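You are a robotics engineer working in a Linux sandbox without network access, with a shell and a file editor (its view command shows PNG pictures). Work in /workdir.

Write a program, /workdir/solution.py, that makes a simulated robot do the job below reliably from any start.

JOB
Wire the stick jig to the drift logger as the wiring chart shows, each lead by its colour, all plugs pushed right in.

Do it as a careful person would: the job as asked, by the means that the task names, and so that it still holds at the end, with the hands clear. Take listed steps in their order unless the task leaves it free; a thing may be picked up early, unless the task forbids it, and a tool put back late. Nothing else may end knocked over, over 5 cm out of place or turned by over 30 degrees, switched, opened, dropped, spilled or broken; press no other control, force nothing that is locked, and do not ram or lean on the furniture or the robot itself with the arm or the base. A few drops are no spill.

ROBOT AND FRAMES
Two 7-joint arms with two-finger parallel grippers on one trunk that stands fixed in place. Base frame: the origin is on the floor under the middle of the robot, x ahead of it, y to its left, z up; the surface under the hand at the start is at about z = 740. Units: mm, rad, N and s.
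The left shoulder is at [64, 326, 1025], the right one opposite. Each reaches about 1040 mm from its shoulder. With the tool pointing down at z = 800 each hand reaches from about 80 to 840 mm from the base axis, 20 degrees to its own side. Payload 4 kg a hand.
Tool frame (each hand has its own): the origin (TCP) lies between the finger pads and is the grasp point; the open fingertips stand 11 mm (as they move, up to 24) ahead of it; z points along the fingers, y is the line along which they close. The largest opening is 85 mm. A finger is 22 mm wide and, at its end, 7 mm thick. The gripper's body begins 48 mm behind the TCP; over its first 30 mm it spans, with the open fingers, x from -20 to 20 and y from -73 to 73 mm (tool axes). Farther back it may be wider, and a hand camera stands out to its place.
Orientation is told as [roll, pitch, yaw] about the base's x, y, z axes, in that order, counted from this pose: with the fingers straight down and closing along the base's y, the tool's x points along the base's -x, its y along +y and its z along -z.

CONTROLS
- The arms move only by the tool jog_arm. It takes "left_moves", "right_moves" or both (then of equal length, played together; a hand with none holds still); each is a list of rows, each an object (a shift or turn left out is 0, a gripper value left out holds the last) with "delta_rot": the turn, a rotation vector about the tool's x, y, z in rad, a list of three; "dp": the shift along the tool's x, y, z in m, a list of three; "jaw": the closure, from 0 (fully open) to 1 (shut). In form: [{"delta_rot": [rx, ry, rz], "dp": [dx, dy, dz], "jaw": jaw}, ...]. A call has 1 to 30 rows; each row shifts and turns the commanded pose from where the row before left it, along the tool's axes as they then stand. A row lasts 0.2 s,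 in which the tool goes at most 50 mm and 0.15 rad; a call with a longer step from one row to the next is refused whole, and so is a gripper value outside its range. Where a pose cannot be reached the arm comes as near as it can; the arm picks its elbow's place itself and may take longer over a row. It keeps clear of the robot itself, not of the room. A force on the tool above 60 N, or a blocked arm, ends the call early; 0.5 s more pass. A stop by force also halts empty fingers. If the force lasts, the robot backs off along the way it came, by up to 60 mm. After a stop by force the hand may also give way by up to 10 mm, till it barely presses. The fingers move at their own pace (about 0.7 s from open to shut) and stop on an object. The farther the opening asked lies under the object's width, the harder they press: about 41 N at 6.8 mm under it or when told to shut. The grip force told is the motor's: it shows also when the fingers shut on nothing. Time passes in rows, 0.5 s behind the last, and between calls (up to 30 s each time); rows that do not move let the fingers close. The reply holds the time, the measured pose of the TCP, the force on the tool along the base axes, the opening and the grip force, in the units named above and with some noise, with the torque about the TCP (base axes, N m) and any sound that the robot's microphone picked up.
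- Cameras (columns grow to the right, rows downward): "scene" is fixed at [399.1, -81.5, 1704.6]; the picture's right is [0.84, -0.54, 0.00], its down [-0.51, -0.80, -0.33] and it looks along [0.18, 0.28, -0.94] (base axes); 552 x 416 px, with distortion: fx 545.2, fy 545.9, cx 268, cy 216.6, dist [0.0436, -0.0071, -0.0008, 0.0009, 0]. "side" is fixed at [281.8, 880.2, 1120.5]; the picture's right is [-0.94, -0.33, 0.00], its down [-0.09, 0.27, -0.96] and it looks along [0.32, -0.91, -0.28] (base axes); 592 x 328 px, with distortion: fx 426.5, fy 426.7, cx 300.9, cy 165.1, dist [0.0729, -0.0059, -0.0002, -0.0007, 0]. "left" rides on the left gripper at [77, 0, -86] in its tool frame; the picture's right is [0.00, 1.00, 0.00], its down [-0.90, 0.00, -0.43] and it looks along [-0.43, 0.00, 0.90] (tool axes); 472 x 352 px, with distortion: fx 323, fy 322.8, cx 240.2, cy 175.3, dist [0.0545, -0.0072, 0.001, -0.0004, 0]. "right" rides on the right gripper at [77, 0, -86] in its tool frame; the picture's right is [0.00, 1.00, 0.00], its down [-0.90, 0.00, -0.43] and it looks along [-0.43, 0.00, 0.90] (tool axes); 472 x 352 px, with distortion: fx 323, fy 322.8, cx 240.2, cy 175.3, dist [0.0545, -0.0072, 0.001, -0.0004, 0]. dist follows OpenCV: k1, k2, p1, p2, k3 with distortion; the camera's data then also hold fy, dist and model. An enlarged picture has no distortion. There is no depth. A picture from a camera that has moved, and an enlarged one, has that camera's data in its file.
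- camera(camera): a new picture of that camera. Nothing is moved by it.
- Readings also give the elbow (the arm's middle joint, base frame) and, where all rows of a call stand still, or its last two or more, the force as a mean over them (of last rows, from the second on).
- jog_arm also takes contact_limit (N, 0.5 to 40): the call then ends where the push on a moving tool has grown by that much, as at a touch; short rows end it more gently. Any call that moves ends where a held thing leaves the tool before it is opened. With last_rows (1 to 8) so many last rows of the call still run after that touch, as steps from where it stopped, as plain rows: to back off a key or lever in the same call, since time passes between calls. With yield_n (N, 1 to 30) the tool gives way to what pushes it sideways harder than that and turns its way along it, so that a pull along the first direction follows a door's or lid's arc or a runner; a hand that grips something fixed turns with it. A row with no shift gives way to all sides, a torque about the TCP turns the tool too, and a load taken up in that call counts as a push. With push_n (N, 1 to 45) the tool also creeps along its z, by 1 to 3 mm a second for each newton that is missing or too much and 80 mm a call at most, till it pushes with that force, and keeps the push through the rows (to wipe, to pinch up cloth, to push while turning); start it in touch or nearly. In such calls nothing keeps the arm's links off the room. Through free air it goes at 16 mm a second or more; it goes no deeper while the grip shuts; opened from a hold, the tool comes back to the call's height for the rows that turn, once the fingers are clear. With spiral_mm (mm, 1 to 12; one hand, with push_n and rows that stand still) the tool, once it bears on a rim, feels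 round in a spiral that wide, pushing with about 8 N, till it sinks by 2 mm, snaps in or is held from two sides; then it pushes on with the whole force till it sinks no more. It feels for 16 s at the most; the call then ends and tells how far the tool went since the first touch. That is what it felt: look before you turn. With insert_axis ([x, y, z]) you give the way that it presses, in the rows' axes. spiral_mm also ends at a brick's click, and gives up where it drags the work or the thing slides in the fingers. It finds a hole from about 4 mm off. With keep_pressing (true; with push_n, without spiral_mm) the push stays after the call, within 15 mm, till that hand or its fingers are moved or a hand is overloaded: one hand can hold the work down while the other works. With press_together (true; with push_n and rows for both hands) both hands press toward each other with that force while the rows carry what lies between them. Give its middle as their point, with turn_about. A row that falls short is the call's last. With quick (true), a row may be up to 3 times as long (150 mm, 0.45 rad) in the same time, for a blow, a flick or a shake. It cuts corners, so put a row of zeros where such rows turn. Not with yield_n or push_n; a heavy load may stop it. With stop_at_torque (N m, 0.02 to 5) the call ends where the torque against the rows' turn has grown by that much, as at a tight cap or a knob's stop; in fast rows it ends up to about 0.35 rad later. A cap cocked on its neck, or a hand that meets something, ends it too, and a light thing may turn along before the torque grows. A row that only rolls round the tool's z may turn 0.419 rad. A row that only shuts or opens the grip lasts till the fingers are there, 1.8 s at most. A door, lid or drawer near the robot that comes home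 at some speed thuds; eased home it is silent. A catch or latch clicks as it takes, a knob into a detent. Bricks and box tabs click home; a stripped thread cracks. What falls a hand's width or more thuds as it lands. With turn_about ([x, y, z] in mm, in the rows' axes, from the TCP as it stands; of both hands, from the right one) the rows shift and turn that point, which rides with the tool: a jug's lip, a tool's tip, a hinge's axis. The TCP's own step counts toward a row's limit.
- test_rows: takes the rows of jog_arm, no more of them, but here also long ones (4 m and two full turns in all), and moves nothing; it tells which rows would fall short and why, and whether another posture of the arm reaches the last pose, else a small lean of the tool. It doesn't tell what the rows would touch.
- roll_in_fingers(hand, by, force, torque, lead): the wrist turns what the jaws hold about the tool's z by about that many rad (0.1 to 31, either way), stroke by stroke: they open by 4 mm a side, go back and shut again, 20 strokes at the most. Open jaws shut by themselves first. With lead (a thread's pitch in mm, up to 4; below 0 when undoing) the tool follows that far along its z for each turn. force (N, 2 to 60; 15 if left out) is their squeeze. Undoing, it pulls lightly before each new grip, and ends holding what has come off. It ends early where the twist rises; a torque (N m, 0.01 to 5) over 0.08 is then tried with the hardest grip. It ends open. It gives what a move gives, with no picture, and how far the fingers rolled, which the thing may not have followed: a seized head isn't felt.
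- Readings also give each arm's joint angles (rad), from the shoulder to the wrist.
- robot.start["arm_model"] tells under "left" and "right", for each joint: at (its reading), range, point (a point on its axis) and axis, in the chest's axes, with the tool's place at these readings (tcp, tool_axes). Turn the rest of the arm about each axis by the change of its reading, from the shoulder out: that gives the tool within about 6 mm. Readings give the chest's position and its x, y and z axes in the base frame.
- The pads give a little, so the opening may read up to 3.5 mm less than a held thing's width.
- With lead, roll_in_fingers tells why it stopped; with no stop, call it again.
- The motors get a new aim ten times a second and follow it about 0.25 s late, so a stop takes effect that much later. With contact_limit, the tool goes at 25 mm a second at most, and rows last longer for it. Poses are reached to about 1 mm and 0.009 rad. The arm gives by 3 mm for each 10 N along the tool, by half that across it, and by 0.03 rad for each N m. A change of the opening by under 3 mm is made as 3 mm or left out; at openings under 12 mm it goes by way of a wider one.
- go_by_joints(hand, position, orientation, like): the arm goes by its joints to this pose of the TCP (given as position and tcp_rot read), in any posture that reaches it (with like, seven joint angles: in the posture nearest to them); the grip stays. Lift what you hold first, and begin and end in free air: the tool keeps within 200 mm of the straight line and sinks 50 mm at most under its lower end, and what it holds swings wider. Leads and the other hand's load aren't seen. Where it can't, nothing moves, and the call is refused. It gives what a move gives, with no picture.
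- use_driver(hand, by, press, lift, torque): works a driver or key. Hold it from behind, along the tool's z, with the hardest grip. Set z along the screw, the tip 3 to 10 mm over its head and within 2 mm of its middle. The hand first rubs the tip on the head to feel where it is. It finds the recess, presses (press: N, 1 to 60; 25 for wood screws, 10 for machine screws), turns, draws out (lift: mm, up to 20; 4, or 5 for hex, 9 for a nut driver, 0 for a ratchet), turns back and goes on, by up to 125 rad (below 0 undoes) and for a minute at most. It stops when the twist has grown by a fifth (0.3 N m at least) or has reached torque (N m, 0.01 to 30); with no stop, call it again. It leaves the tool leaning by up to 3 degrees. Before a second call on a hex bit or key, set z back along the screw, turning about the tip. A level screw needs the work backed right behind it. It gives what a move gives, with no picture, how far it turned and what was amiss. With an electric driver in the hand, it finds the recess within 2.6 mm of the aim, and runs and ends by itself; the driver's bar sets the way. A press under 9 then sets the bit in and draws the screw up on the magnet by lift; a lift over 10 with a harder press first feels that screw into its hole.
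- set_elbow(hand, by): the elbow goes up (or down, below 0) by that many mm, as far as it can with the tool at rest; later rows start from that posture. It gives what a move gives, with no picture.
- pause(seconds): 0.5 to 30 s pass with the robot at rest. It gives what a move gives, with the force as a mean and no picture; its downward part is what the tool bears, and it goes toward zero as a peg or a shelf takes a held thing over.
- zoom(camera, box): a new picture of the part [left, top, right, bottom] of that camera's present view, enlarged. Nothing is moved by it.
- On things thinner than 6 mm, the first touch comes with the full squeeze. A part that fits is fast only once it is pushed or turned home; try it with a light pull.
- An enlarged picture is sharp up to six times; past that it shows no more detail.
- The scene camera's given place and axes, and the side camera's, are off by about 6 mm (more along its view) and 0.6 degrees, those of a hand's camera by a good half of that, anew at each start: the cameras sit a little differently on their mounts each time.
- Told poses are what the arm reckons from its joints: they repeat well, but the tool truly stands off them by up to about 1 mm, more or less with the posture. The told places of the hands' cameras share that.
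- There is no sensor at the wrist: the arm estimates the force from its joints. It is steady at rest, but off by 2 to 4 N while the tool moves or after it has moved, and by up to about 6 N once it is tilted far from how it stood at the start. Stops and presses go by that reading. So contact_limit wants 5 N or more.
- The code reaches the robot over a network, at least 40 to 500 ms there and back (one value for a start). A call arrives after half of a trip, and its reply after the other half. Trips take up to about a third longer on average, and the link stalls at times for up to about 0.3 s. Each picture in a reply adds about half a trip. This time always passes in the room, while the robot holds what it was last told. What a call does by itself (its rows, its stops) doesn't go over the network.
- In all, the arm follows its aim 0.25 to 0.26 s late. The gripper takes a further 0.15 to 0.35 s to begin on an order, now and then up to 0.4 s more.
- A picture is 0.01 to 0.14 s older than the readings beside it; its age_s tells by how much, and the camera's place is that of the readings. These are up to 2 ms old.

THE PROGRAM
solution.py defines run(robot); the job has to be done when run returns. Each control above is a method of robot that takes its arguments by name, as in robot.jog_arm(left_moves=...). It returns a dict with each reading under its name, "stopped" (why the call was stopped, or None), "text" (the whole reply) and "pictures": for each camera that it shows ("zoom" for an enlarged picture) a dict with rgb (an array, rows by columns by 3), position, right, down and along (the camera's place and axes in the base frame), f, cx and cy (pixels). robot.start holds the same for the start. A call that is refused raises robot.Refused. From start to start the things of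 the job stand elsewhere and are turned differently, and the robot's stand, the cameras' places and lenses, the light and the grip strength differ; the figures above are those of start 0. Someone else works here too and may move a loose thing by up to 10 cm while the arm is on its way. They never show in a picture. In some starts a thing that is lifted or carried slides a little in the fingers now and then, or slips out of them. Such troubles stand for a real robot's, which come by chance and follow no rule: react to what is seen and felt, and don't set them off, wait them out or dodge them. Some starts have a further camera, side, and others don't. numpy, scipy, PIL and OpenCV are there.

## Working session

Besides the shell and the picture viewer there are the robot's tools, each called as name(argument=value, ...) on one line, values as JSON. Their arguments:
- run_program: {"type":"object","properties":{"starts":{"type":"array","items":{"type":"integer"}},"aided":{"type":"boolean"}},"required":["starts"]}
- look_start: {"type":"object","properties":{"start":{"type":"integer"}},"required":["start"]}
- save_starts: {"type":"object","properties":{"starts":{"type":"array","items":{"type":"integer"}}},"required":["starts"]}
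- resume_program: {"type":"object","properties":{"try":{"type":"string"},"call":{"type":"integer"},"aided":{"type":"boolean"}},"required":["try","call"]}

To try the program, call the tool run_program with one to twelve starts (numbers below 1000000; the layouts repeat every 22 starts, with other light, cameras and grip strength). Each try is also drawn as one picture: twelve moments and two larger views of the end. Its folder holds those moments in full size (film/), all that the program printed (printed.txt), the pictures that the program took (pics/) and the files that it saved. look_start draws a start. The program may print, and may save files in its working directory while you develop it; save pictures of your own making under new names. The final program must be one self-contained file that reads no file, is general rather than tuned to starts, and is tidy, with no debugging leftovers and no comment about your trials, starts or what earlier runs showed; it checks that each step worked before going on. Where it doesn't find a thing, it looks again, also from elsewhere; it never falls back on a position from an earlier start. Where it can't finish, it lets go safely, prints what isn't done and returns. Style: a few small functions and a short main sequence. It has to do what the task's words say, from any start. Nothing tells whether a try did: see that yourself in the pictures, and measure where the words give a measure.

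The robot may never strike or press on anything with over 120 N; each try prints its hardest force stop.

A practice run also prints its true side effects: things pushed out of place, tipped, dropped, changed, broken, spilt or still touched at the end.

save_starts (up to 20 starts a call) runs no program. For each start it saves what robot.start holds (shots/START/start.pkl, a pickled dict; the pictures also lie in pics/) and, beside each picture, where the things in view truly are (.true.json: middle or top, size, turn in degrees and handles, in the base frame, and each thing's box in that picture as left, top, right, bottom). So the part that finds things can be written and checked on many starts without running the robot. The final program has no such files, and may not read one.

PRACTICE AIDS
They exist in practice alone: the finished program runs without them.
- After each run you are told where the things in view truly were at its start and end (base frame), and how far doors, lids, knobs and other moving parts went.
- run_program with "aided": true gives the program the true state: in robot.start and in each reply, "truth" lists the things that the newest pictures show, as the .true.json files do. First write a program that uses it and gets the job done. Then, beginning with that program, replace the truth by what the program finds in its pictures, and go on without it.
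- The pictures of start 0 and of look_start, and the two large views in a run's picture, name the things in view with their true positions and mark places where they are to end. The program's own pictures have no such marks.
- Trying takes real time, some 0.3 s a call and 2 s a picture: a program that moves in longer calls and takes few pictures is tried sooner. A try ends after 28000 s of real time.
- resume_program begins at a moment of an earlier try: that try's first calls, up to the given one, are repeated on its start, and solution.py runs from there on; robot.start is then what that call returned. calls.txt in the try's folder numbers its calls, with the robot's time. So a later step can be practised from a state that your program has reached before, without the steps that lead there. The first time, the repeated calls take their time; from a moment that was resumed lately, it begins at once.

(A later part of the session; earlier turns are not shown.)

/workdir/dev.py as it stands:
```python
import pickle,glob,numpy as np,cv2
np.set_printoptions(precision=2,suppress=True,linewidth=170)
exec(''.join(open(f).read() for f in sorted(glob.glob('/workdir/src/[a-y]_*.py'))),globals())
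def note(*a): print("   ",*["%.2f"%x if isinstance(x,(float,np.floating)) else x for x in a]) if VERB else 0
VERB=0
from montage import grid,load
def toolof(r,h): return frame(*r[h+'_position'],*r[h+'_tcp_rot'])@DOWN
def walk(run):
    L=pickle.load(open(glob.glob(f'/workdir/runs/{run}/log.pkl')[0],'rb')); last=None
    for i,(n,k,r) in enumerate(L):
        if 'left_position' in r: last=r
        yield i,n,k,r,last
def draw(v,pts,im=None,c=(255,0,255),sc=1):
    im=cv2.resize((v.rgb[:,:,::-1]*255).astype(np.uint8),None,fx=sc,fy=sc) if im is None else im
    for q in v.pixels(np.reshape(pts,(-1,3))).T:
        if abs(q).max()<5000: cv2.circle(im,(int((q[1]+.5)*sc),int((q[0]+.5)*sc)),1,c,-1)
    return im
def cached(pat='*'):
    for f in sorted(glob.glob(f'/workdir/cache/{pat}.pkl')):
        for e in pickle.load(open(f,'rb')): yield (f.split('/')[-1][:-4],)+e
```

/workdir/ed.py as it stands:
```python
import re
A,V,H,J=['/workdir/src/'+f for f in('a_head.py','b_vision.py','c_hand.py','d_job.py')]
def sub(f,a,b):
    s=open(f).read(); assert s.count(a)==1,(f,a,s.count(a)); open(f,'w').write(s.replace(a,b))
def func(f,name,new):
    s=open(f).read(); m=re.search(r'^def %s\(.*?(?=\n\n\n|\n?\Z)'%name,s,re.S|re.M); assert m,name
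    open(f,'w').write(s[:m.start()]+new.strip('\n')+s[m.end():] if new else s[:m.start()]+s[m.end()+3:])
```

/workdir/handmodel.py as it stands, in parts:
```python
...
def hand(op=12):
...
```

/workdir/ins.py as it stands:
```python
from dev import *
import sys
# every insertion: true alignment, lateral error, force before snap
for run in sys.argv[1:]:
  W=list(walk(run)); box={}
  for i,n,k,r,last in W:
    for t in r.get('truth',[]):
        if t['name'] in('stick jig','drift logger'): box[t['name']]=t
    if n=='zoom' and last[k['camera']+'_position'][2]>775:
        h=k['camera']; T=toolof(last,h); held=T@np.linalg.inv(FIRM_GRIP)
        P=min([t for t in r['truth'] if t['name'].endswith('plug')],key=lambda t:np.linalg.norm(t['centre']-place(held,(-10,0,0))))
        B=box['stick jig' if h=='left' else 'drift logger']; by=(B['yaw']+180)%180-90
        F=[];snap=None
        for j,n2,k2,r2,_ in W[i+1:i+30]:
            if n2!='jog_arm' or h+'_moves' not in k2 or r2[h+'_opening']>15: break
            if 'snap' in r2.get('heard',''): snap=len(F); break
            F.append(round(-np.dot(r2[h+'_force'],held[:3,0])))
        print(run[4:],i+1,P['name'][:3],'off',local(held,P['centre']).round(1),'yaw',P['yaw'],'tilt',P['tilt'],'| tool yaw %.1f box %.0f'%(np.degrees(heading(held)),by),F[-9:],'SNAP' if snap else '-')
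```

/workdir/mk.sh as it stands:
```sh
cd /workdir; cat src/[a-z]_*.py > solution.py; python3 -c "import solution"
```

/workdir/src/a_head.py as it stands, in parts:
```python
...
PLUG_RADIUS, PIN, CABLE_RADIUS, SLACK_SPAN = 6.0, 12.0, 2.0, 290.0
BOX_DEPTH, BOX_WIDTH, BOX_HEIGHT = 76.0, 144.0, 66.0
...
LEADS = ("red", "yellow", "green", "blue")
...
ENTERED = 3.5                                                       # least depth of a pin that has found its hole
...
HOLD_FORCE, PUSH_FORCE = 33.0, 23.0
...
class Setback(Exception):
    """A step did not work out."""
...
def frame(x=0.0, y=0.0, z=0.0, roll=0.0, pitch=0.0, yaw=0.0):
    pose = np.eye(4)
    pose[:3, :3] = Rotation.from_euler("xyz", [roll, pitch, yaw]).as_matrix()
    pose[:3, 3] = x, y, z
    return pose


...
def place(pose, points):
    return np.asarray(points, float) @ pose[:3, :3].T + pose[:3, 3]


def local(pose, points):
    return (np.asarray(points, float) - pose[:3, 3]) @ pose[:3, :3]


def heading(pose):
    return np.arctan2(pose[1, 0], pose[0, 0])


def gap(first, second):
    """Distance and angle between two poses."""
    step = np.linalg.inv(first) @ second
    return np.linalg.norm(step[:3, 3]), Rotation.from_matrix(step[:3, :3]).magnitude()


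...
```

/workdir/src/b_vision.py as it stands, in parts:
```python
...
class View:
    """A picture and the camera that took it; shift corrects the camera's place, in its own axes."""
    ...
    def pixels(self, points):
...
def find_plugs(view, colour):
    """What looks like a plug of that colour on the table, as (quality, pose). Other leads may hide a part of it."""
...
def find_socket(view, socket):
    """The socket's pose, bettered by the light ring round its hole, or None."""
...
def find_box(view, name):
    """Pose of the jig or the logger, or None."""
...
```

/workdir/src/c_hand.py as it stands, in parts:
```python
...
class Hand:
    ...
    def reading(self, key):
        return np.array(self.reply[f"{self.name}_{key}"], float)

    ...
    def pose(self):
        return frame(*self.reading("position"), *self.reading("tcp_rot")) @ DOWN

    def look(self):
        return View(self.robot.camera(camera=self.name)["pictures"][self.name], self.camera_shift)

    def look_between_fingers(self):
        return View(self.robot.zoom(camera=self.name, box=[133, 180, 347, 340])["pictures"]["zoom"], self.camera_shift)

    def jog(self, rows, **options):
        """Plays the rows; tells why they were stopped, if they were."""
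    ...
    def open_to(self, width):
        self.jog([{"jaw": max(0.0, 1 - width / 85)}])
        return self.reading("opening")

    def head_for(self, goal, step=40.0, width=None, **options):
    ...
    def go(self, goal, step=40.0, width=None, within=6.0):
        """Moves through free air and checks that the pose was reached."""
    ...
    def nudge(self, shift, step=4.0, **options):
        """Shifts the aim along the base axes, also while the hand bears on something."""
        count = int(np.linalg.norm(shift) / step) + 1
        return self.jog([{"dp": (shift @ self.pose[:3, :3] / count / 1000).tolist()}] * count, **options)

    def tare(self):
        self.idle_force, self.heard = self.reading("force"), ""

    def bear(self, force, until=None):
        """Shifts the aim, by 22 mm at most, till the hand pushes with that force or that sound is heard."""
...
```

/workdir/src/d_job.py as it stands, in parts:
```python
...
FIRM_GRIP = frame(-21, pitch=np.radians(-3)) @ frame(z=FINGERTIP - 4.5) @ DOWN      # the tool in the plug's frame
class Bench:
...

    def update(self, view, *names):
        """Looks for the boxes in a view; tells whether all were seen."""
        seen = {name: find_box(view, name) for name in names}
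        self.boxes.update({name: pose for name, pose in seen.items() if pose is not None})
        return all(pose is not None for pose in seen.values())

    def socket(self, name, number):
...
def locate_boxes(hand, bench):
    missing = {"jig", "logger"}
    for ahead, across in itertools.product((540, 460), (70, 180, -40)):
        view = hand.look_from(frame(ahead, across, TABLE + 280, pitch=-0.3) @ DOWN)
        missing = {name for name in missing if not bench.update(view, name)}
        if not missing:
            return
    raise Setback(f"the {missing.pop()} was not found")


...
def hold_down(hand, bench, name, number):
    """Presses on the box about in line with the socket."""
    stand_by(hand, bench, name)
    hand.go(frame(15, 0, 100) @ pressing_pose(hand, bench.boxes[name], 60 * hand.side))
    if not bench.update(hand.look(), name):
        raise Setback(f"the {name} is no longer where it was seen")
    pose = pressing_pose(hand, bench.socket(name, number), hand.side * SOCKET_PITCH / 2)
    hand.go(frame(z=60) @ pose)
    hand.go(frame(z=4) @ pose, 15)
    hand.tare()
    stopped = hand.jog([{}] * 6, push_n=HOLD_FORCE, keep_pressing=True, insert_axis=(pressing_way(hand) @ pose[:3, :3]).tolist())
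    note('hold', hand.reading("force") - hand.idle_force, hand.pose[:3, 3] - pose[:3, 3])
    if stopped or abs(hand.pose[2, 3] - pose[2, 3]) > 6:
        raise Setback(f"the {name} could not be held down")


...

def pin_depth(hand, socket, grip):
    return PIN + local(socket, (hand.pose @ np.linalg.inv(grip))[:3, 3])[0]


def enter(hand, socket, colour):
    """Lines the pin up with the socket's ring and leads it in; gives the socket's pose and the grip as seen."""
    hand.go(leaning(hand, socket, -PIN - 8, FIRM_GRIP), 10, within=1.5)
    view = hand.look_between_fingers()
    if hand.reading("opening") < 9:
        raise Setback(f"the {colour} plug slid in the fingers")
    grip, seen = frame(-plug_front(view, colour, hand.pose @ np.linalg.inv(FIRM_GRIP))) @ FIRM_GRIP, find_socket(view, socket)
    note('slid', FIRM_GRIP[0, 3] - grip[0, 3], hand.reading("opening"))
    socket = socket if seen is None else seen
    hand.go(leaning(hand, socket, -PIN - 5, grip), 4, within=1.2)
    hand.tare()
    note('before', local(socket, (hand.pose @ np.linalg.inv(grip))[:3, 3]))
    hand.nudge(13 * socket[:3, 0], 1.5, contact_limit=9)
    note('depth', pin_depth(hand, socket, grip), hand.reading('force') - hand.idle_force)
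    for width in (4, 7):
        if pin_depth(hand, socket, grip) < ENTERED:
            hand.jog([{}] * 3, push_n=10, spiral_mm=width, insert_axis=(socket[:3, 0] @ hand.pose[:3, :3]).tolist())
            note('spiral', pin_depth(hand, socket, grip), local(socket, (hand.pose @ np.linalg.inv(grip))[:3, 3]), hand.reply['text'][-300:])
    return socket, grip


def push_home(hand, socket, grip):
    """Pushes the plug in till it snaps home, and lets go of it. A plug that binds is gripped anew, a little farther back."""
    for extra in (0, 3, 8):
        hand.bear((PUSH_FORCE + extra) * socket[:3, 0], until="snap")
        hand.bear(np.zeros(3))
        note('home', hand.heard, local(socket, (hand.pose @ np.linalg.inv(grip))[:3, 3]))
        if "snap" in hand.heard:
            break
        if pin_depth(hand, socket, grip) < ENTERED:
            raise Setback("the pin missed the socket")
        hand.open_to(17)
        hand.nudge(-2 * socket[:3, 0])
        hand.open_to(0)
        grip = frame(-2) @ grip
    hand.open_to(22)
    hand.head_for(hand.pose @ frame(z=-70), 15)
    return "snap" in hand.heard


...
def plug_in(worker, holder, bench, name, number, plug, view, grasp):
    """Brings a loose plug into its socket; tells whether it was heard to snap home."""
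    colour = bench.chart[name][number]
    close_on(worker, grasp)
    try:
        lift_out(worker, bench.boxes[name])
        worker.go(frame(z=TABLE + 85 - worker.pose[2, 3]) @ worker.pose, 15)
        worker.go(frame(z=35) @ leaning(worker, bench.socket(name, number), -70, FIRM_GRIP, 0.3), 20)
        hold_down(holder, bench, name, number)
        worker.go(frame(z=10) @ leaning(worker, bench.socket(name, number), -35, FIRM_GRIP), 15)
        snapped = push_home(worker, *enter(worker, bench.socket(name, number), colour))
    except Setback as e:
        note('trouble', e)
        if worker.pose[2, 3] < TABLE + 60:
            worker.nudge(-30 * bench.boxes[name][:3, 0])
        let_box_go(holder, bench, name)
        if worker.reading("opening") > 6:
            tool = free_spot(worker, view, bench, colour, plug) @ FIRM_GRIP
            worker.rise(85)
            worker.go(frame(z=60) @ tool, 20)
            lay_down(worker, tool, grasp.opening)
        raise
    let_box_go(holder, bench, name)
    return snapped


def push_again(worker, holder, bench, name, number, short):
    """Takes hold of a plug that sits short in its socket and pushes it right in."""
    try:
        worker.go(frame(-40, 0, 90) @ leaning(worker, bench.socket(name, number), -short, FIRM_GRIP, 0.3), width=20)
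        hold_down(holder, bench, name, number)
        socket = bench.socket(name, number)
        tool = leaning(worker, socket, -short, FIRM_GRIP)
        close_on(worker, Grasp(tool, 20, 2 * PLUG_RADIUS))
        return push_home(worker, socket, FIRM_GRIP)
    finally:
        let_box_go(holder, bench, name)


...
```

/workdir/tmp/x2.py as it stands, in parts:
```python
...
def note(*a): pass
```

```bash
cd /workdir && python3 - <<'E'
from ed import *
func(V,'plug_front','')
sub(J,'''    def update(self, view, *names):
        """Looks for the boxes in a view; tells whether all were seen."""
        seen = {name: find_box(view, name) for name in names}
        self.boxes.update({name: pose for name, pose in seen.items() if pose is not None})
        return all(pose is not None for pose in seen.values())
''','''    def update(self, view, name, doubt=0.0):
        """Looks for a box in a view and tells whether it was seen. A shift smaller than doubt is not believed."""
        seen = find_box(view, name)
        if seen is not None:
            distance, angle = gap(seen, self.boxes.get(name, np.eye(4)))
            if max(distance, angle * BOX_WIDTH / 2) > doubt:
                self.boxes[name] = seen
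        return seen is not None
''')
sub(J,'''        bench.update(view, name)
        seen +=''','''        bench.update(view, name, doubt=6)
        seen +=''')
sub(J,'if not bench.update(hand.look(), name):','if not bench.update(hand.look(), name, doubt=5):')
func(J,'leaning','''
def leaning(hand, socket, depth, lean=0.73):
    """The tool's pose with the held plug's front that deep before the socket, leaning away from the other hand."""
    return socket @ frame(depth, roll=-lean * hand.side) @ FIRM_GRIP
''')
func(J,'pin_depth','''
def pin_depth(hand, socket):
    return PIN + local(socket, (hand.pose @ np.linalg.inv(FIRM_GRIP))[:3, 3])[0]
''')
func(J,'enter','''
def enter(hand, socket):
    """Lines the pin up with the socket and leads it in; gives the socket's pose, bettered by a close look."""
    hand.go(leaning(hand, socket, -PIN - 8), 10, within=1.5)
    ring = find_socket(hand.look_between_fingers(), socket)
    if hand.reading("opening") < 9:
        raise Setback("the plug slid in the fingers")
    if ring is not None:
        socket = frame(*(ring - socket)[:3, 3] / 2) @ socket
    hand.go(leaning(hand, socket, -PIN - 5), 4, within=1.2)
    hand.tare()
    hand.nudge(13.5 * socket[:3, 0], 1.5, contact_limit=9)
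    note('depth', pin_depth(hand, socket), hand.reading('force') - hand.idle_force)
    for width in (4, 7):
        if pin_depth(hand, socket) < ENTERED:
            hand.jog([{}] * 3, push_n=10, spiral_mm=width, insert_axis=(socket[:3, 0] @ hand.pose[:3, :3]).tolist())
            note('spiral', pin_depth(hand, socket), local(socket, (hand.pose @ np.linalg.inv(FIRM_GRIP))[:3, 3]))
    return socket
''')
func(J,'push_home','''
def push_home(hand, socket):
    """Pushes the plug in till it snaps home, and lets go of it. A plug that binds is gripped anew, a little farther back."""
    for extra in (0, 3, 8):
        if extra:
            hand.open_to(17)
            hand.nudge(-2 * socket[:3, 0])
            hand.open_to(0)
        hand.bear((PUSH_FORCE + extra) * socket[:3, 0], until="snap")
        hand.bear(np.zeros(3))
        note('home', hand.heard, local(socket, (hand.pose @ np.linalg.inv(FIRM_GRIP))[:3, 3]))
        if "snap" in hand.heard:
            break
        if not extra and pin_depth(hand, socket) < ENTERED:
            raise Setback("the pin missed the socket")
    hand.open_to(22)
    hand.head_for(hand.pose @ frame(z=-70), 15)
    return "snap" in hand.heard
''')
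s=open(J).read()
s=s.replace('-70, FIRM_GRIP, 0.3)','-70, 0.3)').replace('-35, FIRM_GRIP)','-35)').replace('push_home(worker, *enter(worker, bench.socket(name, number), colour))','push_home(worker, enter(worker, bench.socket(name, number)))')
s=s.replace('-short, FIRM_GRIP, 0.3)','-short, 0.3)').replace('-short, FIRM_GRIP)','-short)').replace('push_home(worker, socket, FIRM_GRIP)','push_home(worker, socket)')
open(J,'w').write(s)
E
grep -n "FIRM_GRIP" src/d_job.py | cut -c1-110 | wc -l; grep -v "^[a-z]\|^ *$" runs/023_start83/notes.txt | awk '$1>=345' | grep -v "park\|gap jig\| jig " | head -30 | cut -c1-110; python3 ins.py 023_start83 | tail -2 | cut -c1-170
```

```text
8
346 down [-0.1  0.1 -0.8]
352 logger 0.72 [684.8  28.6 -20. ]
355 hold [ 1.9 -3.3 31.9] [-2.6  0.4 -1.6]
358 ring 0.71 [ 0.4 -0.2  0. ]
358 slid -1.60 11.9
359 before [-17.2   0.4  -0.3]
360 stopped right stopped in row 8 (right hand): the force on the tool changed by as much as was asked; the co
360 depth -2.97 [-1.7 -1.2  2. ]
361 stopped right stopped in row 3 (right hand): it sank and bears again, or is held from two sides; the comma
361 spiral 5.28 [-6.7 -1.1  1.5] 1.396]
367 bear right 6 [18.7 -6.2 -0.2] [640.4 -21.1 790.8]
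372 bear right 5 [ 1.6 -1.9  1.3] [640.1 -20.3 790.3]
372 home  [-6.3 -0.9  1.3]
378 bear right 3 [11.   3.7 -6.6] [653.  -28.5 797.8]
379 bear right 1 [ 1.5 -2.1 -0.2] [652.8 -28.8 797.9]
379 home  [10.6 -4.4  9. ]
385 bear right 3 [24.  -5.2 -2.6] [652.9 -29.7 797.5]
389 stopped right stopped in row 1 (right hand): the held thing left the tool; the commanded pose is now the m
389 bear right 3 [ 5.1 -3.   0.1] [652.8 -29.6 798.2]
389 home  [12.8 -5.1  9.1]
399 logger 0.65 [685.2  28.1 -19.9]
399 gap logger 0 0.57 -0.02 1.00 1.59
399 gap logger 1 -0.04 -0.33 0.80 3.91
399 gap logger 2 -0.50 -0.23 0.95 1.76
399 gap logger 3 6.59 0.58 0.89 0.25
402 logger 0.71 [685.1  27.9 -19.4]
405 hold [-0.7  1.  27.9] [-2.5  0.6 -1.6]
408 down [ 0.1  0.1 -0.2]
412 bear right 3 [ 8.2 -4.8  1.4] [644.6 -20.9 788.9]
416 bear right 4 [ 1.1 -2.1  1.8] [644.4 -20.5 788.6]
start83 322 yel off [-12.2  -0.    0.6] yaw -113.0 tilt 90 | tool yaw -19.9 box -20 [1, 6, 11, 16] SNAP
start83 358 gre off [-12.   -0.1  -0.9] yaw -115.0 tilt 90 | tool yaw -19.9 box -20 [20, 22, 22, 23, 16, 11, 8, 7, 5] -
```

```bash
cd /workdir && python3 - <<'E'
from ed import *
sub(J,'hand.nudge(-2 * socket[:3, 0])','hand.nudge(3 * hand.pose[:3, 2] - 2 * socket[:3, 0])')
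sub(J,'A plug that binds is gripped anew, a little farther back.','A plug that binds is gripped anew, deeper and farther back.')
sub(J,'tool = leaning(worker, socket, -short)','tool = leaning(worker, socket, -short) @ frame(z=3)')
E
cat > t27.py <<'E'
from dev import *
import multiprocessing as mp
def job(e):
    run,i,n,h,p,sh,T,tool,op=e; v=View(p,sh); R=[]
    for c in LEADS:
        P=[t for t in T if t['name']==c+' plug']
        for q,plug in find_plugs(v,c):
            m=place(plug,(-11,0,0)); d=[np.linalg.norm(m-t['centre']) for t in P]
            px=v.pixels(m); dp=[np.linalg.norm(px-v.pixels(np.array(t['centre'],float))) for t in P if t['centre'][2]>752]
            kind='true' if d and min(d)<5 else ('raised' if dp and min(dp)<20 else 'near' if d and min(d)<30 else 'false')
            R.append((run,i,c,kind,q,m[0],m[1],np.degrees(heading(plug)),tool[2,3]))
    return R
E=[e for e in cached('0[12][237]*') if e[2]=='camera' and e[6] and (e[7][2,3]>960 or 860<e[7][2,3]<880) and e[7][2,2]<-.98 and e[8]>30][::2]
with mp.Pool() as p: R=sum(p.map(job,E),[])
for kind in('true','near','false'): print(kind,np.histogram([r[4] for r in R if r[3]==kind],np.r_[np.arange(.55,1,.05),2])[0])
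for r in sorted([r for r in R if r[3]=='false'],key=lambda r:-r[4])[:14]: print(r[:3],np.array(r[4:]))
E
time python3 t27.py; sh mk.sh
```

```text
true [ 10   3  15   7   4  13  13  37 723]
near [20 31  6  1  0  0  0  0  0]
false [259  44  15   4   1   1   0   0   0]
('023_start83', 250, 'green') [   0.8   666.88 -318.76 -103.99  869.8 ]
('023_start87', 233, 'blue') [   0.78  669.01 -314.79  122.28  870.4 ]
('023_start87', 197, 'green') [   0.73  626.91 -307.74  -84.25  870.7 ]
('023_start66', 301, 'blue') [   0.71  676.85 -215.47  134.58  871.9 ]
('017_start59', 248, 'green') [   0.7   633.74 -273.25  170.68  981.5 ]
('017_start63', 201, 'green') [   0.7   643.98 -318.08  -71.44  870.5 ]
('017_start59', 218, 'green') [   0.7   633.83 -273.51  170.27  980.1 ]
('023_start69', 236, 'green') [   0.69  632.4  -372.41  170.2   979.5 ]
('023_start103', 184, 'green') [   0.68  634.81 -273.01  169.19  979.4 ]
('023_start87', 181, 'green') [   0.68  672.88 -305.16   84.3   871.1 ]
('023_start103', 399, 'blue') [   0.68  676.83 -209.65  131.84  979.7 ]
('023_start92', 195, 'blue') [   0.68  652.91 -315.83   79.15  870.  ]
('023_start69', 201, 'blue') [   0.68  669.09 -322.18  -46.27  870.7 ]
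('023_start103', 395, 'green') [   0.67  635.76 -271.2   169.3   980.4 ]
real	1m8.169s
user	2m6.274s
sys	0m1.510s
```

```bash
cd /workdir && wc -l src/*.py && cat src/a_head.py src/b_vision.py
```

```text
   78 src/a_head.py
  228 src/b_vision.py
  102 src/c_hand.py
  446 src/d_job.py
   23 src/z_dev.py
  877 total
"""Wires the stick jig to the drift logger as the wiring chart shows.

For each plug one hand takes it and pushes it in while the other holds the loose box down.
Units are mm, rad and N. A pose is a 4 x 4 matrix in the base frame. The frame of a plug lies in
the middle of its body's front, that of a box amid its row of sockets; x points the way a plug goes in.
"""
import itertools
from collections import namedtuple

import cv2
import numpy as np
from scipy.ndimage import map_coordinates
from scipy.spatial.transform import Rotation

TABLE = 740.0
PLUG_RADIUS, PIN, CABLE_RADIUS, SLACK_SPAN = 6.0, 12.0, 2.0, 290.0
BOX_DEPTH, BOX_WIDTH, BOX_HEIGHT = 76.0, 144.0, 66.0
SOCKET_HEIGHT, SOCKET_PITCH = 33.8, 31.0
BOX_TOP = BOX_HEIGHT - SOCKET_HEIGHT
LEADS = ("red", "yellow", "green", "blue")
HUES = {"red": (3, 10, 0.40), "yellow": (48, 15, 0.40), "green": (120, 30, 0.22),
        "blue": (217, 22, 0.36), "orange": (22, 9, 0.48)}          # hue, its tolerance, least saturation
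CLEAR, LIKELY = 0.78, 0.58                                          # quality of a plug's sighting
FINGERTIP = 24.0                                                    # ahead of the TCP, jaws nearly shut
ENTERED = 3.5                                                       # least depth of a pin that has found its hole
SEATED = 4.0                                                        # largest gap that a plug at home may seem to leave
HOLD_FORCE, PUSH_FORCE = 33.0, 23.0
GIVE = 0.35                                                         # of the arm, in mm/N
EASY_POSTURE = [-0.3, 0.3, -0.4, 1.8, 0.1, 1.15, 1.3]
UP = np.array([0.0, 0.0, 1.0])


class Setback(Exception):
    """A step did not work out."""


# ---------------------------------------------------------------- geometry

def frame(x=0.0, y=0.0, z=0.0, roll=0.0, pitch=0.0, yaw=0.0):
    pose = np.eye(4)
    pose[:3, :3] = Rotation.from_euler("xyz", [roll, pitch, yaw]).as_matrix()
    pose[:3, 3] = x, y, z
    return pose


DOWN = frame(pitch=np.pi)


def place(pose, points):
    return np.asarray(points, float) @ pose[:3, :3].T + pose[:3, 3]


def local(pose, points):
    return (np.asarray(points, float) - pose[:3, 3]) @ pose[:3, :3]


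def heading(pose):
    return np.arctan2(pose[1, 0], pose[0, 0])


def gap(first, second):
    """Distance and angle between two poses."""
    step = np.linalg.inv(first) @ second
    return np.linalg.norm(step[:3, 3]), Rotation.from_matrix(step[:3, :3]).magnitude()


def lattice(*axes):
    return np.stack(np.meshgrid(*axes, indexing="ij"), -1).reshape(-1, len(axes)).astype(float)


def spread(points, spots, height):
    """The points of a level thing as they lie at each spot (x, y, heading)."""
    x, y, turn = spots.T[:, :, None]
    u, v, w = points.reshape(-1, 3).T
    cos, sin = np.cos(turn), np.sin(turn)
    moved = np.stack(np.broadcast_arrays(x + cos * u - sin * v, y + sin * u + cos * v, height + w), -1)
    return moved.reshape(len(spots), *points.shape)


# ---------------------------------------------------------------- seeing

class View:
    """A picture and the camera that took it; shift corrects the camera's place, in its own axes."""

    def __init__(self, picture, shift=(0.0, 0.0, 0.0)):
        self.axes = np.array([picture[key] for key in ("right", "down", "along")], float)
        self.eye = np.array(picture["position"], float) + np.array(shift) @ self.axes
        self.lens = picture["f"], picture.get("fy", picture["f"]), picture["cx"], picture["cy"]
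        self.dist = picture.get("dist", (0.0,) * 5)
        self.rgb = cv2.GaussianBlur(np.asarray(picture["rgb"], np.float32) / 255, (0, 0), 0.7)
        self.hue, self.saturation, self.value = cv2.split(cv2.cvtColor(self.rgb, cv2.COLOR_RGB2HSV))
        self.light = np.log(self.rgb.mean(2) + 0.06)

    def colour(self, name):
        """How surely each pixel has that colour, from 0 to 1."""
        hue, tolerance, least = HUES[name]
        off = abs((self.hue - hue + 180) % 360 - 180)
        return (np.clip((tolerance - off) / 4 + 0.5, 0, 1) * np.clip((self.saturation - least) / 0.2 + 0.5, 0, 1)
                * (self.value > 0.1))

    def lead(self, name):
        """The same for a lead, without the fringe that blur gives it on a dull ground."""
        chroma = self.colour(name) * self.saturation * self.value
        return self.colour(name) * np.clip(chroma / (0.3 * cv2.dilate(chroma, np.ones((9, 9))) + 1e-4) - 0.5, 0, 1)

    def leads(self, without=None):
        return np.max([self.lead(colour) for colour in LEADS if colour != without], 0)

    def pixels(self, points):
        x, y, depth = np.moveaxis((points - self.eye) @ self.axes.T, -1, 0)
        x, y = x / np.maximum(depth, 1), y / np.maximum(depth, 1)
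        r2 = np.minimum(x * x + y * y, 2)
        k1, k2, p1, p2 = self.dist[:4]
        swell = 1 + k1 * r2 + k2 * r2 * r2 + 2 * (p1 * y + p2 * x)
        fx, fy, cx, cy = self.lens
        return np.array([cy + fy * (y * swell + p1 * r2), cx + fx * (x * swell + p2 * r2)])

    def sample(self, image, points):
        """The image's values where the points show, NaN outside the picture."""
        return map_coordinates(image, self.pixels(points), order=1, cval=np.nan)

    def thick(self, image, points):
        """Whether the image marks something wider than a cable at the points."""
        steps = 3.5 * np.array([[1, 0, 0], [-1, 0, 0], [0, 1, 0], [0, -1, 0], [0, 0, 0]])
        return np.min([self.sample(image, points + step) for step in steps], 0) > 0.4

    def contrast(self, image, pairs):
        """Mean step of the image from the outer to the inner point of the pairs (..., n, 2, 3)."""
        values = self.sample(image, pairs)
        return np.nan_to_num(np.clip(values[..., 0] - values[..., 1], -1, 1)).mean(-1)


def edge(start, end, outward, count):
    """Pairs of points that straddle a straight edge."""
    return np.linspace(start, end, count)[:, None] + np.outer([-1, 1], outward)


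def climb(score, guess, steps, margins):
    """Refines a guess on ever finer grids; score(guesses, margin) rates many guesses at once."""
    moves = lattice(*[np.arange(-2, 3) if step else [0] for step in steps]) * steps
    for margin in margins:
        for scale in (0.6, 0.2):
            guesses = guess + moves * margin * scale
            scores = score(guesses, margin)
            guess = np.average(guesses, 0, np.exp((scores - scores.max()) / 0.01))
    return guess, scores.max()


def best_of(score, guesses, margin):
    scores = np.concatenate([score(part, margin) for part in np.array_split(guesses, len(guesses) // 4000 + 1)])
    order = np.argsort(-scores)
    return guesses[order], scores[order]


def camera_shift(view, tool, opening):
    """How far the hand's camera sits from its told place, from the outline of the open pads."""
    def score(shifts, margin):
        half = np.concatenate([edge((9.5, 1.5, 10), (9.5, 6, 10), np.array([0.7, 0, 0.7]) * margin, 5),
                               edge((6, 0, 11), (-6, 0, 11), (0, -margin, 0), 8),
                               edge((-11, 0, 5), (-11, 0, -18), np.array([-0.7, -0.7, 0]) * margin, 12),
                               edge((11, 8, 6), (11, 8, 1), np.array([0.7, 0.7, 0]) * margin, 3)]) + (0, opening / 2, 0)
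        pairs = place(tool, np.concatenate([half, half * (1, -1, 1)]))
        return -view.contrast(shade, pairs - (shifts @ view.axes)[:, None, None])

    shade = view.rgb.mean(2) ** 2
    shade = np.minimum(shade / np.median(shade), 1)
    guess = best_of(score, lattice(*[np.arange(-12, 12.1, 1.5)] * 3), 2.0)[0][0]
    shift, quality = climb(score, guess, (1, 1, 1), (2.0, 1.0, 0.5))
    note('shift', shift, quality)
    return shift if quality > 0.35 else None


def plug_outline(eye, margin):
    """Edge pairs of a plug's body, boot and the start of its cable, as seen from eye (plug frame)."""
    girth = PLUG_RADIUS * np.hypot(1, eye[1] / eye[2])
    front = PLUG_RADIUS * (-0.5 if eye[0] > 0 else 0.5)
    half = np.concatenate([edge((-3, girth, 0), (-23, girth, 0), (0, margin, 0), 6),
                           edge((0, 1, front), (0, 3, front), (margin, 0, 0), 3)])
    tail = np.array([[(x, max(radius - margin, 0), 0), (x, radius * girth / PLUG_RADIUS + margin, 0)]
                     for x, radius in ((-30, 3.6), (-34, 2.9), (-39, 2.0), (-44, 2.0))])
    half = np.concatenate([half, tail])
    return np.concatenate([half, half * (1, -1, 1)])


def fit_plug(view, image, guess, height, margins=(3.0, 1.5, 0.8)):
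    """The pose near the guess at which a level plug matches the image best, and its outline there."""
    eye = local(frame(guess[0], guess[1], height, yaw=guess[2]), view.eye)
    spot, _ = climb(lambda spots, margin: view.contrast(image, spread(plug_outline(eye, margin), spots, height)),
                    guess, (1, 1, 0.05), margins)
    plug = frame(spot[0], spot[1], height, yaw=spot[2])
    return plug, place(plug, plug_outline(eye, 1.6))


def find_plugs(view, colour):
    """What looks like a plug of that colour on the table, as (quality, pose). Other leads may hide a part of it."""
    image, others, height = view.lead(colour), view.leads(colour), TABLE + PLUG_RADIUS
    points = lattice(np.arange(200, 820, 3), view.eye[1] + np.arange(-420, 420, 3), [height])
    points = points[view.thick(image, points)]
    turns = np.radians(np.arange(0, 360, 15))
    spots = np.concatenate([points * (1, 1, 0) + (13 * np.cos(turn), 13 * np.sin(turn), turn) for turn in turns])
    spots, scores = best_of(lambda part, margin: view.contrast(image, spread(plug_outline(UP, margin), part, height)), spots, 3.5)
    spots, plugs = spots[scores > max(0.4, scores.max(initial=0) - 0.4)], []
    while len(spots):
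        plug, pairs = fit_plug(view, image, spots[0], height)
        hidden = np.nan_to_num(view.sample(others, pairs[:, 0])).mean()
        plugs.append((view.contrast(image, pairs) + 0.6 * min(hidden, 0.25), plug))
        spots = spots[np.linalg.norm(spots[:, :2] - spots[0, :2], axis=1) > 18]
    return plugs


def trace_cable(view, colour, plug):
    """Poses along the cable behind a plug, as far as it shows."""
    image, turns, poses = view.colour(colour), np.radians(np.arange(-36, 37, 3)), []
    pose = plug @ frame(-40, 0, CABLE_RADIUS - PLUG_RADIUS)
    for _ in range(14):
        ways = [pose @ frame(yaw=turn) for turn in turns]
        fits = [np.mean(np.nan_to_num(view.sample(image, place(way, lattice(np.arange(-18, 0), [-1, 0, 1], [0]))))) for way in ways]
        if max(fits) < 0.4:
            break
        pose = ways[int(np.argmax(fits))] @ frame(-12)
        poses.append(pose)
    return poses


def find_socket(view, socket):
    """The socket's pose, bettered by the light ring round its hole, or None."""
    turns = np.radians(np.arange(0, 360, 20))
    circle = np.c_[0 * turns, np.cos(turns), np.sin(turns)]
    pairs = np.concatenate([np.stack([2.75 * circle, radius * circle], 1) for radius in (1.7, 3.8)])
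    image = np.log(view.rgb[..., 2] + 0.04)

    def score(spots, margin):
        return view.contrast(image, spread(pairs, spots, socket[2, 3]))

    spots = place(socket, lattice(np.arange(-7, 7, 0.4), np.arange(-7, 7, 0.4), [0])) * (1, 1, 0) + heading(socket) * UP
    spot, quality = climb(score, best_of(score, spots, 0)[0][0], (1, 1, 0), (0.4,))
    note('ring', quality, local(socket, (spot[0], spot[1], socket[2, 3])))
    return frame(spot[0], spot[1], socket[2, 3], yaw=spot[2]) if quality > 0.15 else None


def rectangle(near, far, half, heights, margin):
    """Edge pairs of a level rectangle; heights are those of its near, far, left and right side."""
    return np.concatenate([edge((near, -0.85 * half, heights[0]), (near, 0.85 * half, heights[0]), (-margin, 0, 0), 8),
                           edge((far, -0.85 * half, heights[1]), (far, 0.85 * half, heights[1]), (margin, 0, 0), 8),
                           edge((near + 5, half, heights[2]), (far - 5, half, heights[2]), (0, margin, 0), 5),
                           edge((near + 5, -half, heights[3]), (far - 5, -half, heights[3]), (0, -margin, 0), 5)])


def jig_outline(eye, margin):
    """The orange box's silhouette as seen from eye (box frame), and the dark plate on its top."""
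    seen = eye[0] < 0, eye[0] > BOX_DEPTH, eye[1] > BOX_WIDTH / 2, eye[1] < -BOX_WIDTH / 2
    body = rectangle(2, BOX_DEPTH - 1, BOX_WIDTH / 2 - 0.8, np.where(seen, -SOCKET_HEIGHT, BOX_TOP), margin)
    return np.concatenate([body, rectangle(33, 68, 19.4, [BOX_TOP + 1] * 4, margin)[::2, ::-1]])


def logger_outline(eye, margin):
    """The pale display on the black box's top."""
    return rectangle(29.2, 66.2, 52.4, [BOX_TOP] * 4, margin)


def find_box(view, name):
    """Pose of the jig or the logger, or None."""
    red, green, blue = np.moveaxis(np.log(view.rgb + 0.01), -1, 0)
    if name == "jig":
        image, outline = view.colour("orange"), jig_outline
        marks = image
    else:
        image, outline = view.light, logger_outline
        marks = ((abs(2 * green - red - blue - 0.33) < 0.15) & (view.value > 0.22)).astype(np.float32)
    height, eye = TABLE + SOCKET_HEIGHT, np.array([1.0, 0.0, 1.0])

    def score(spots, margin):
        return view.contrast(image, spread(outline(eye, margin), spots, height))

    spots = lattice(np.arange(540, 780, 6), view.eye[1] + np.arange(-420, 420, 6), np.radians(np.arange(-42, 43, 7)))
    patches = spread(lattice([42, 56], [-44, -30, 30, 44], [BOX_TOP]), spots, height)
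    spots = spots[(view.sample(marks, patches) > 0.5).sum(1) >= 6]
    if not len(spots):
        return None
    spot = best_of(score, spots, 5.0)[0][0]
    eye = local(frame(spot[0], spot[1], height, yaw=spot[2]), view.eye)
    spot, quality = climb(score, spot, (1, 1, 0.015), (8.0, 4.0, 2.5))
    spot, _ = climb(score, spot, (1, 1, 0.015), (1.2,))
    note(name, quality, spot * (1, 1, 57.3))
    return frame(spot[0], spot[1], height, yaw=spot[2]) if quality > 0.5 else None


def colours_at_panel(view, panels):
    """The colours of the chart's lines where they meet a panel, from its top row down, or None."""
    lines = {colour: view.colour(colour) > 0.5 for colour in LEADS}
    count, labels, stats, _ = cv2.connectedComponentsWithStats(panels.astype(np.uint8))
    for label in range(1, count):
        if stats[label, cv2.CC_STAT_AREA] > 2000:
            away = cv2.distanceTransform((labels != label).astype(np.uint8), cv2.DIST_L2, 3)
            rows = {colour: np.nonzero(line & (away > 3) & (away < 20))[0] for colour, line in lines.items()}
            if all(len(found) > 25 and np.ptp(found) < 16 for found in rows.values()):
                return sorted(LEADS, key=lambda colour: np.median(rows[colour]) * -view.axes[1, 2])
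    return None


def read_chart(view):
    """For each box the colours that belong in its sockets, from left to right, or None."""
    chart = {"jig": colours_at_panel(view, view.colour("orange") > 0.5),
             "logger": colours_at_panel(view, view.value < 0.5 * np.median(view.value))}
    return chart if all(chart.values()) else None
```

```bash
cd /workdir && cat src/c_hand.py src/z_dev.py && cat mk.sh ed.py
```

```text
# ---------------------------------------------------------------- a hand

class Hand:
    def __init__(self, robot, name):
        self.robot, self.name, self.side = robot, name, 1 if name == "left" else -1
        self.reply, self.camera_shift, self.idle_force, self.heard = robot.start, np.zeros(3), np.zeros(3), ""

    def reading(self, key):
        return np.array(self.reply[f"{self.name}_{key}"], float)

    @property
    def pose(self):
        return frame(*self.reading("position"), *self.reading("tcp_rot")) @ DOWN

    def look(self):
        return View(self.robot.camera(camera=self.name)["pictures"][self.name], self.camera_shift)

    def look_between_fingers(self):
        return View(self.robot.zoom(camera=self.name, box=[133, 180, 347, 340])["pictures"]["zoom"], self.camera_shift)

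    def jog(self, rows, **options):
        """Plays the rows; tells why they were stopped, if they were."""
        for first in range(0, len(rows), 30):
            self.reply = self.robot.jog_arm(**{f"{self.name}_moves": rows[first:first + 30]}, **options)
            self.heard += str(self.reply.get("heard", ""))
            if self.reply["stopped"]:
                note('stopped', self.name, self.reply["stopped"])
                return self.reply["stopped"]
        return None

    def open_to(self, width):
        self.jog([{"jaw": max(0.0, 1 - width / 85)}])
        return self.reading("opening")

    def head_for(self, goal, step=40.0, width=None, **options):
        start = self.pose
        turn = Rotation.from_matrix(start[:3, :3].T @ goal[:3, :3]).as_rotvec()
        shift = local(start, goal[:3, 3])
        count = int(max(np.linalg.norm(shift) / step, np.linalg.norm(turn) / 0.13)) + 1
        jaw = {} if width is None else {"jaw": 1 - width / 85}
        rows = [{"dp": (Rotation.from_rotvec(-turn * row / count).apply(shift) / count / 1000).tolist(),
                 "delta_rot": (turn / count).tolist(), **jaw} for row in range(count)]
        return self.jog(rows, **options)

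    def go(self, goal, step=40.0, width=None, within=6.0):
        """Moves through free air and checks that the pose was reached."""
        for _ in range(3):
            stopped = self.head_for(goal, step, width)
            if stopped:
                raise Setback(f"the {self.name} hand was stopped: {stopped}")
            distance, angle = gap(self.pose, goal)
            if distance < within and angle < 0.02 + within / 200:
                return
            note('short', self.name, distance, angle)
        if distance > within + 2 or angle > 0.06:
            raise Setback(f"the {self.name} hand cannot reach {goal[:3, 3].round()}")

    def look_from(self, goal):
        """A view with open fingers, from as near that pose as the arm comes."""
        stopped = self.head_for(goal, width=85)
        if stopped:
            raise Setback(f"the {self.name} hand was stopped: {stopped}")
        return self.look()

    def nudge(self, shift, step=4.0, **options):
        """Shifts the aim along the base axes, also while the hand bears on something."""
        count = int(np.linalg.norm(shift) / step) + 1
        return self.jog([{"dp": (shift @ self.pose[:3, :3] / count / 1000).tolist()}] * count, **options)

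    def tare(self):
        self.idle_force, self.heard = self.reading("force"), ""

    def bear(self, force, until=None):
        """Shifts the aim, by 22 mm at most, till the hand pushes with that force or that sound is heard."""
        moved = np.zeros(3)
        for _ in range(10):
            missing = force + self.reading("force") - self.idle_force
            moved += GIVE * missing
            done = np.linalg.norm(missing) < 3 or (until and until in self.heard)
            if done or np.linalg.norm(moved) > 22 or self.nudge(GIVE * missing):
                break
        note('bear', self.name, _, force - missing, self.reading("position"))

    def rise(self, height):
        if self.pose[2, 3] < TABLE + height - 3:
            self.head_for(frame(z=TABLE + height - self.pose[2, 3]) @ self.pose, 25)

    def park(self):
        """Goes aside, into a posture that leaves every joint room."""
        x, y, z, yaw = 420, 50 + 340 * self.side, TABLE + 260, self.side * np.pi / 2
        aside = frame(x, y, z, yaw=yaw) @ DOWN
        if gap(self.pose, aside)[0] < 5:
            return
        self.rise(170)
        self.head_for(aside)
        try:
            self.reply = self.robot.go_by_joints(hand=self.name, position=[x, y, z], orientation=[0, 0, yaw], like=EASY_POSTURE)
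        except self.robot.Refused as e:
            note('refused', e)
        note('park', self.name, self.reading("joint angles"))



import pickle, traceback
_LOG, _NOTES = [], []
np.set_printoptions(precision=1, suppress=True, linewidth=200)
def note(*a):
    _NOTES.append('%3d ' % len(_LOG) + ' '.join('%.2f' % x if isinstance(x, (float, np.floating)) else str(x) for x in a))
class _Spy:
    def __init__(s, robot): s._r = robot; s.start = robot.start; s.Refused = robot.Refused
    def __getattr__(s, name):
        def call(**k):
            r = getattr(s._r, name)(**k)
            _LOG.append((name, {a: (len(b) if 'moves' in a else b) for a, b in k.items()}, dict(r)))
            return r
        return call
_run = run
def run(robot):
    try:
        _run(_Spy(robot))
    except Exception:
        print(traceback.format_exc()[-700:])
    pickle.dump(_LOG, open('log.pkl', 'wb')); open('notes.txt', 'w').write('\n'.join(_NOTES) + '\n')
    print(len(_LOG), 'calls;', '; '.join(n.replace('SETBACK ','').replace('the ','')[:44] for n in _NOTES if 'SETBACK' in n)[:260])
cd /workdir; cat src/[a-z]_*.py > solution.py; python3 -c "import solution"
import re
A,V,H,J=['/workdir/src/'+f for f in('a_head.py','b_vision.py','c_hand.py','d_job.py')]
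def sub(f,a,b):
    s=open(f).read(); assert s.count(a)==1,(f,a,s.count(a)); open(f,'w').write(s.replace(a,b))
def func(f,name,new):
    s=open(f).read(); m=re.search(r'^def %s\(.*?(?=\n\n\n|\n?\Z)'%name,s,re.S|re.M); assert m,name
    open(f,'w').write(s[:m.start()]+new.strip('\n')+s[m.end():] if new else s[:m.start()]+s[m.end()+3:])
```

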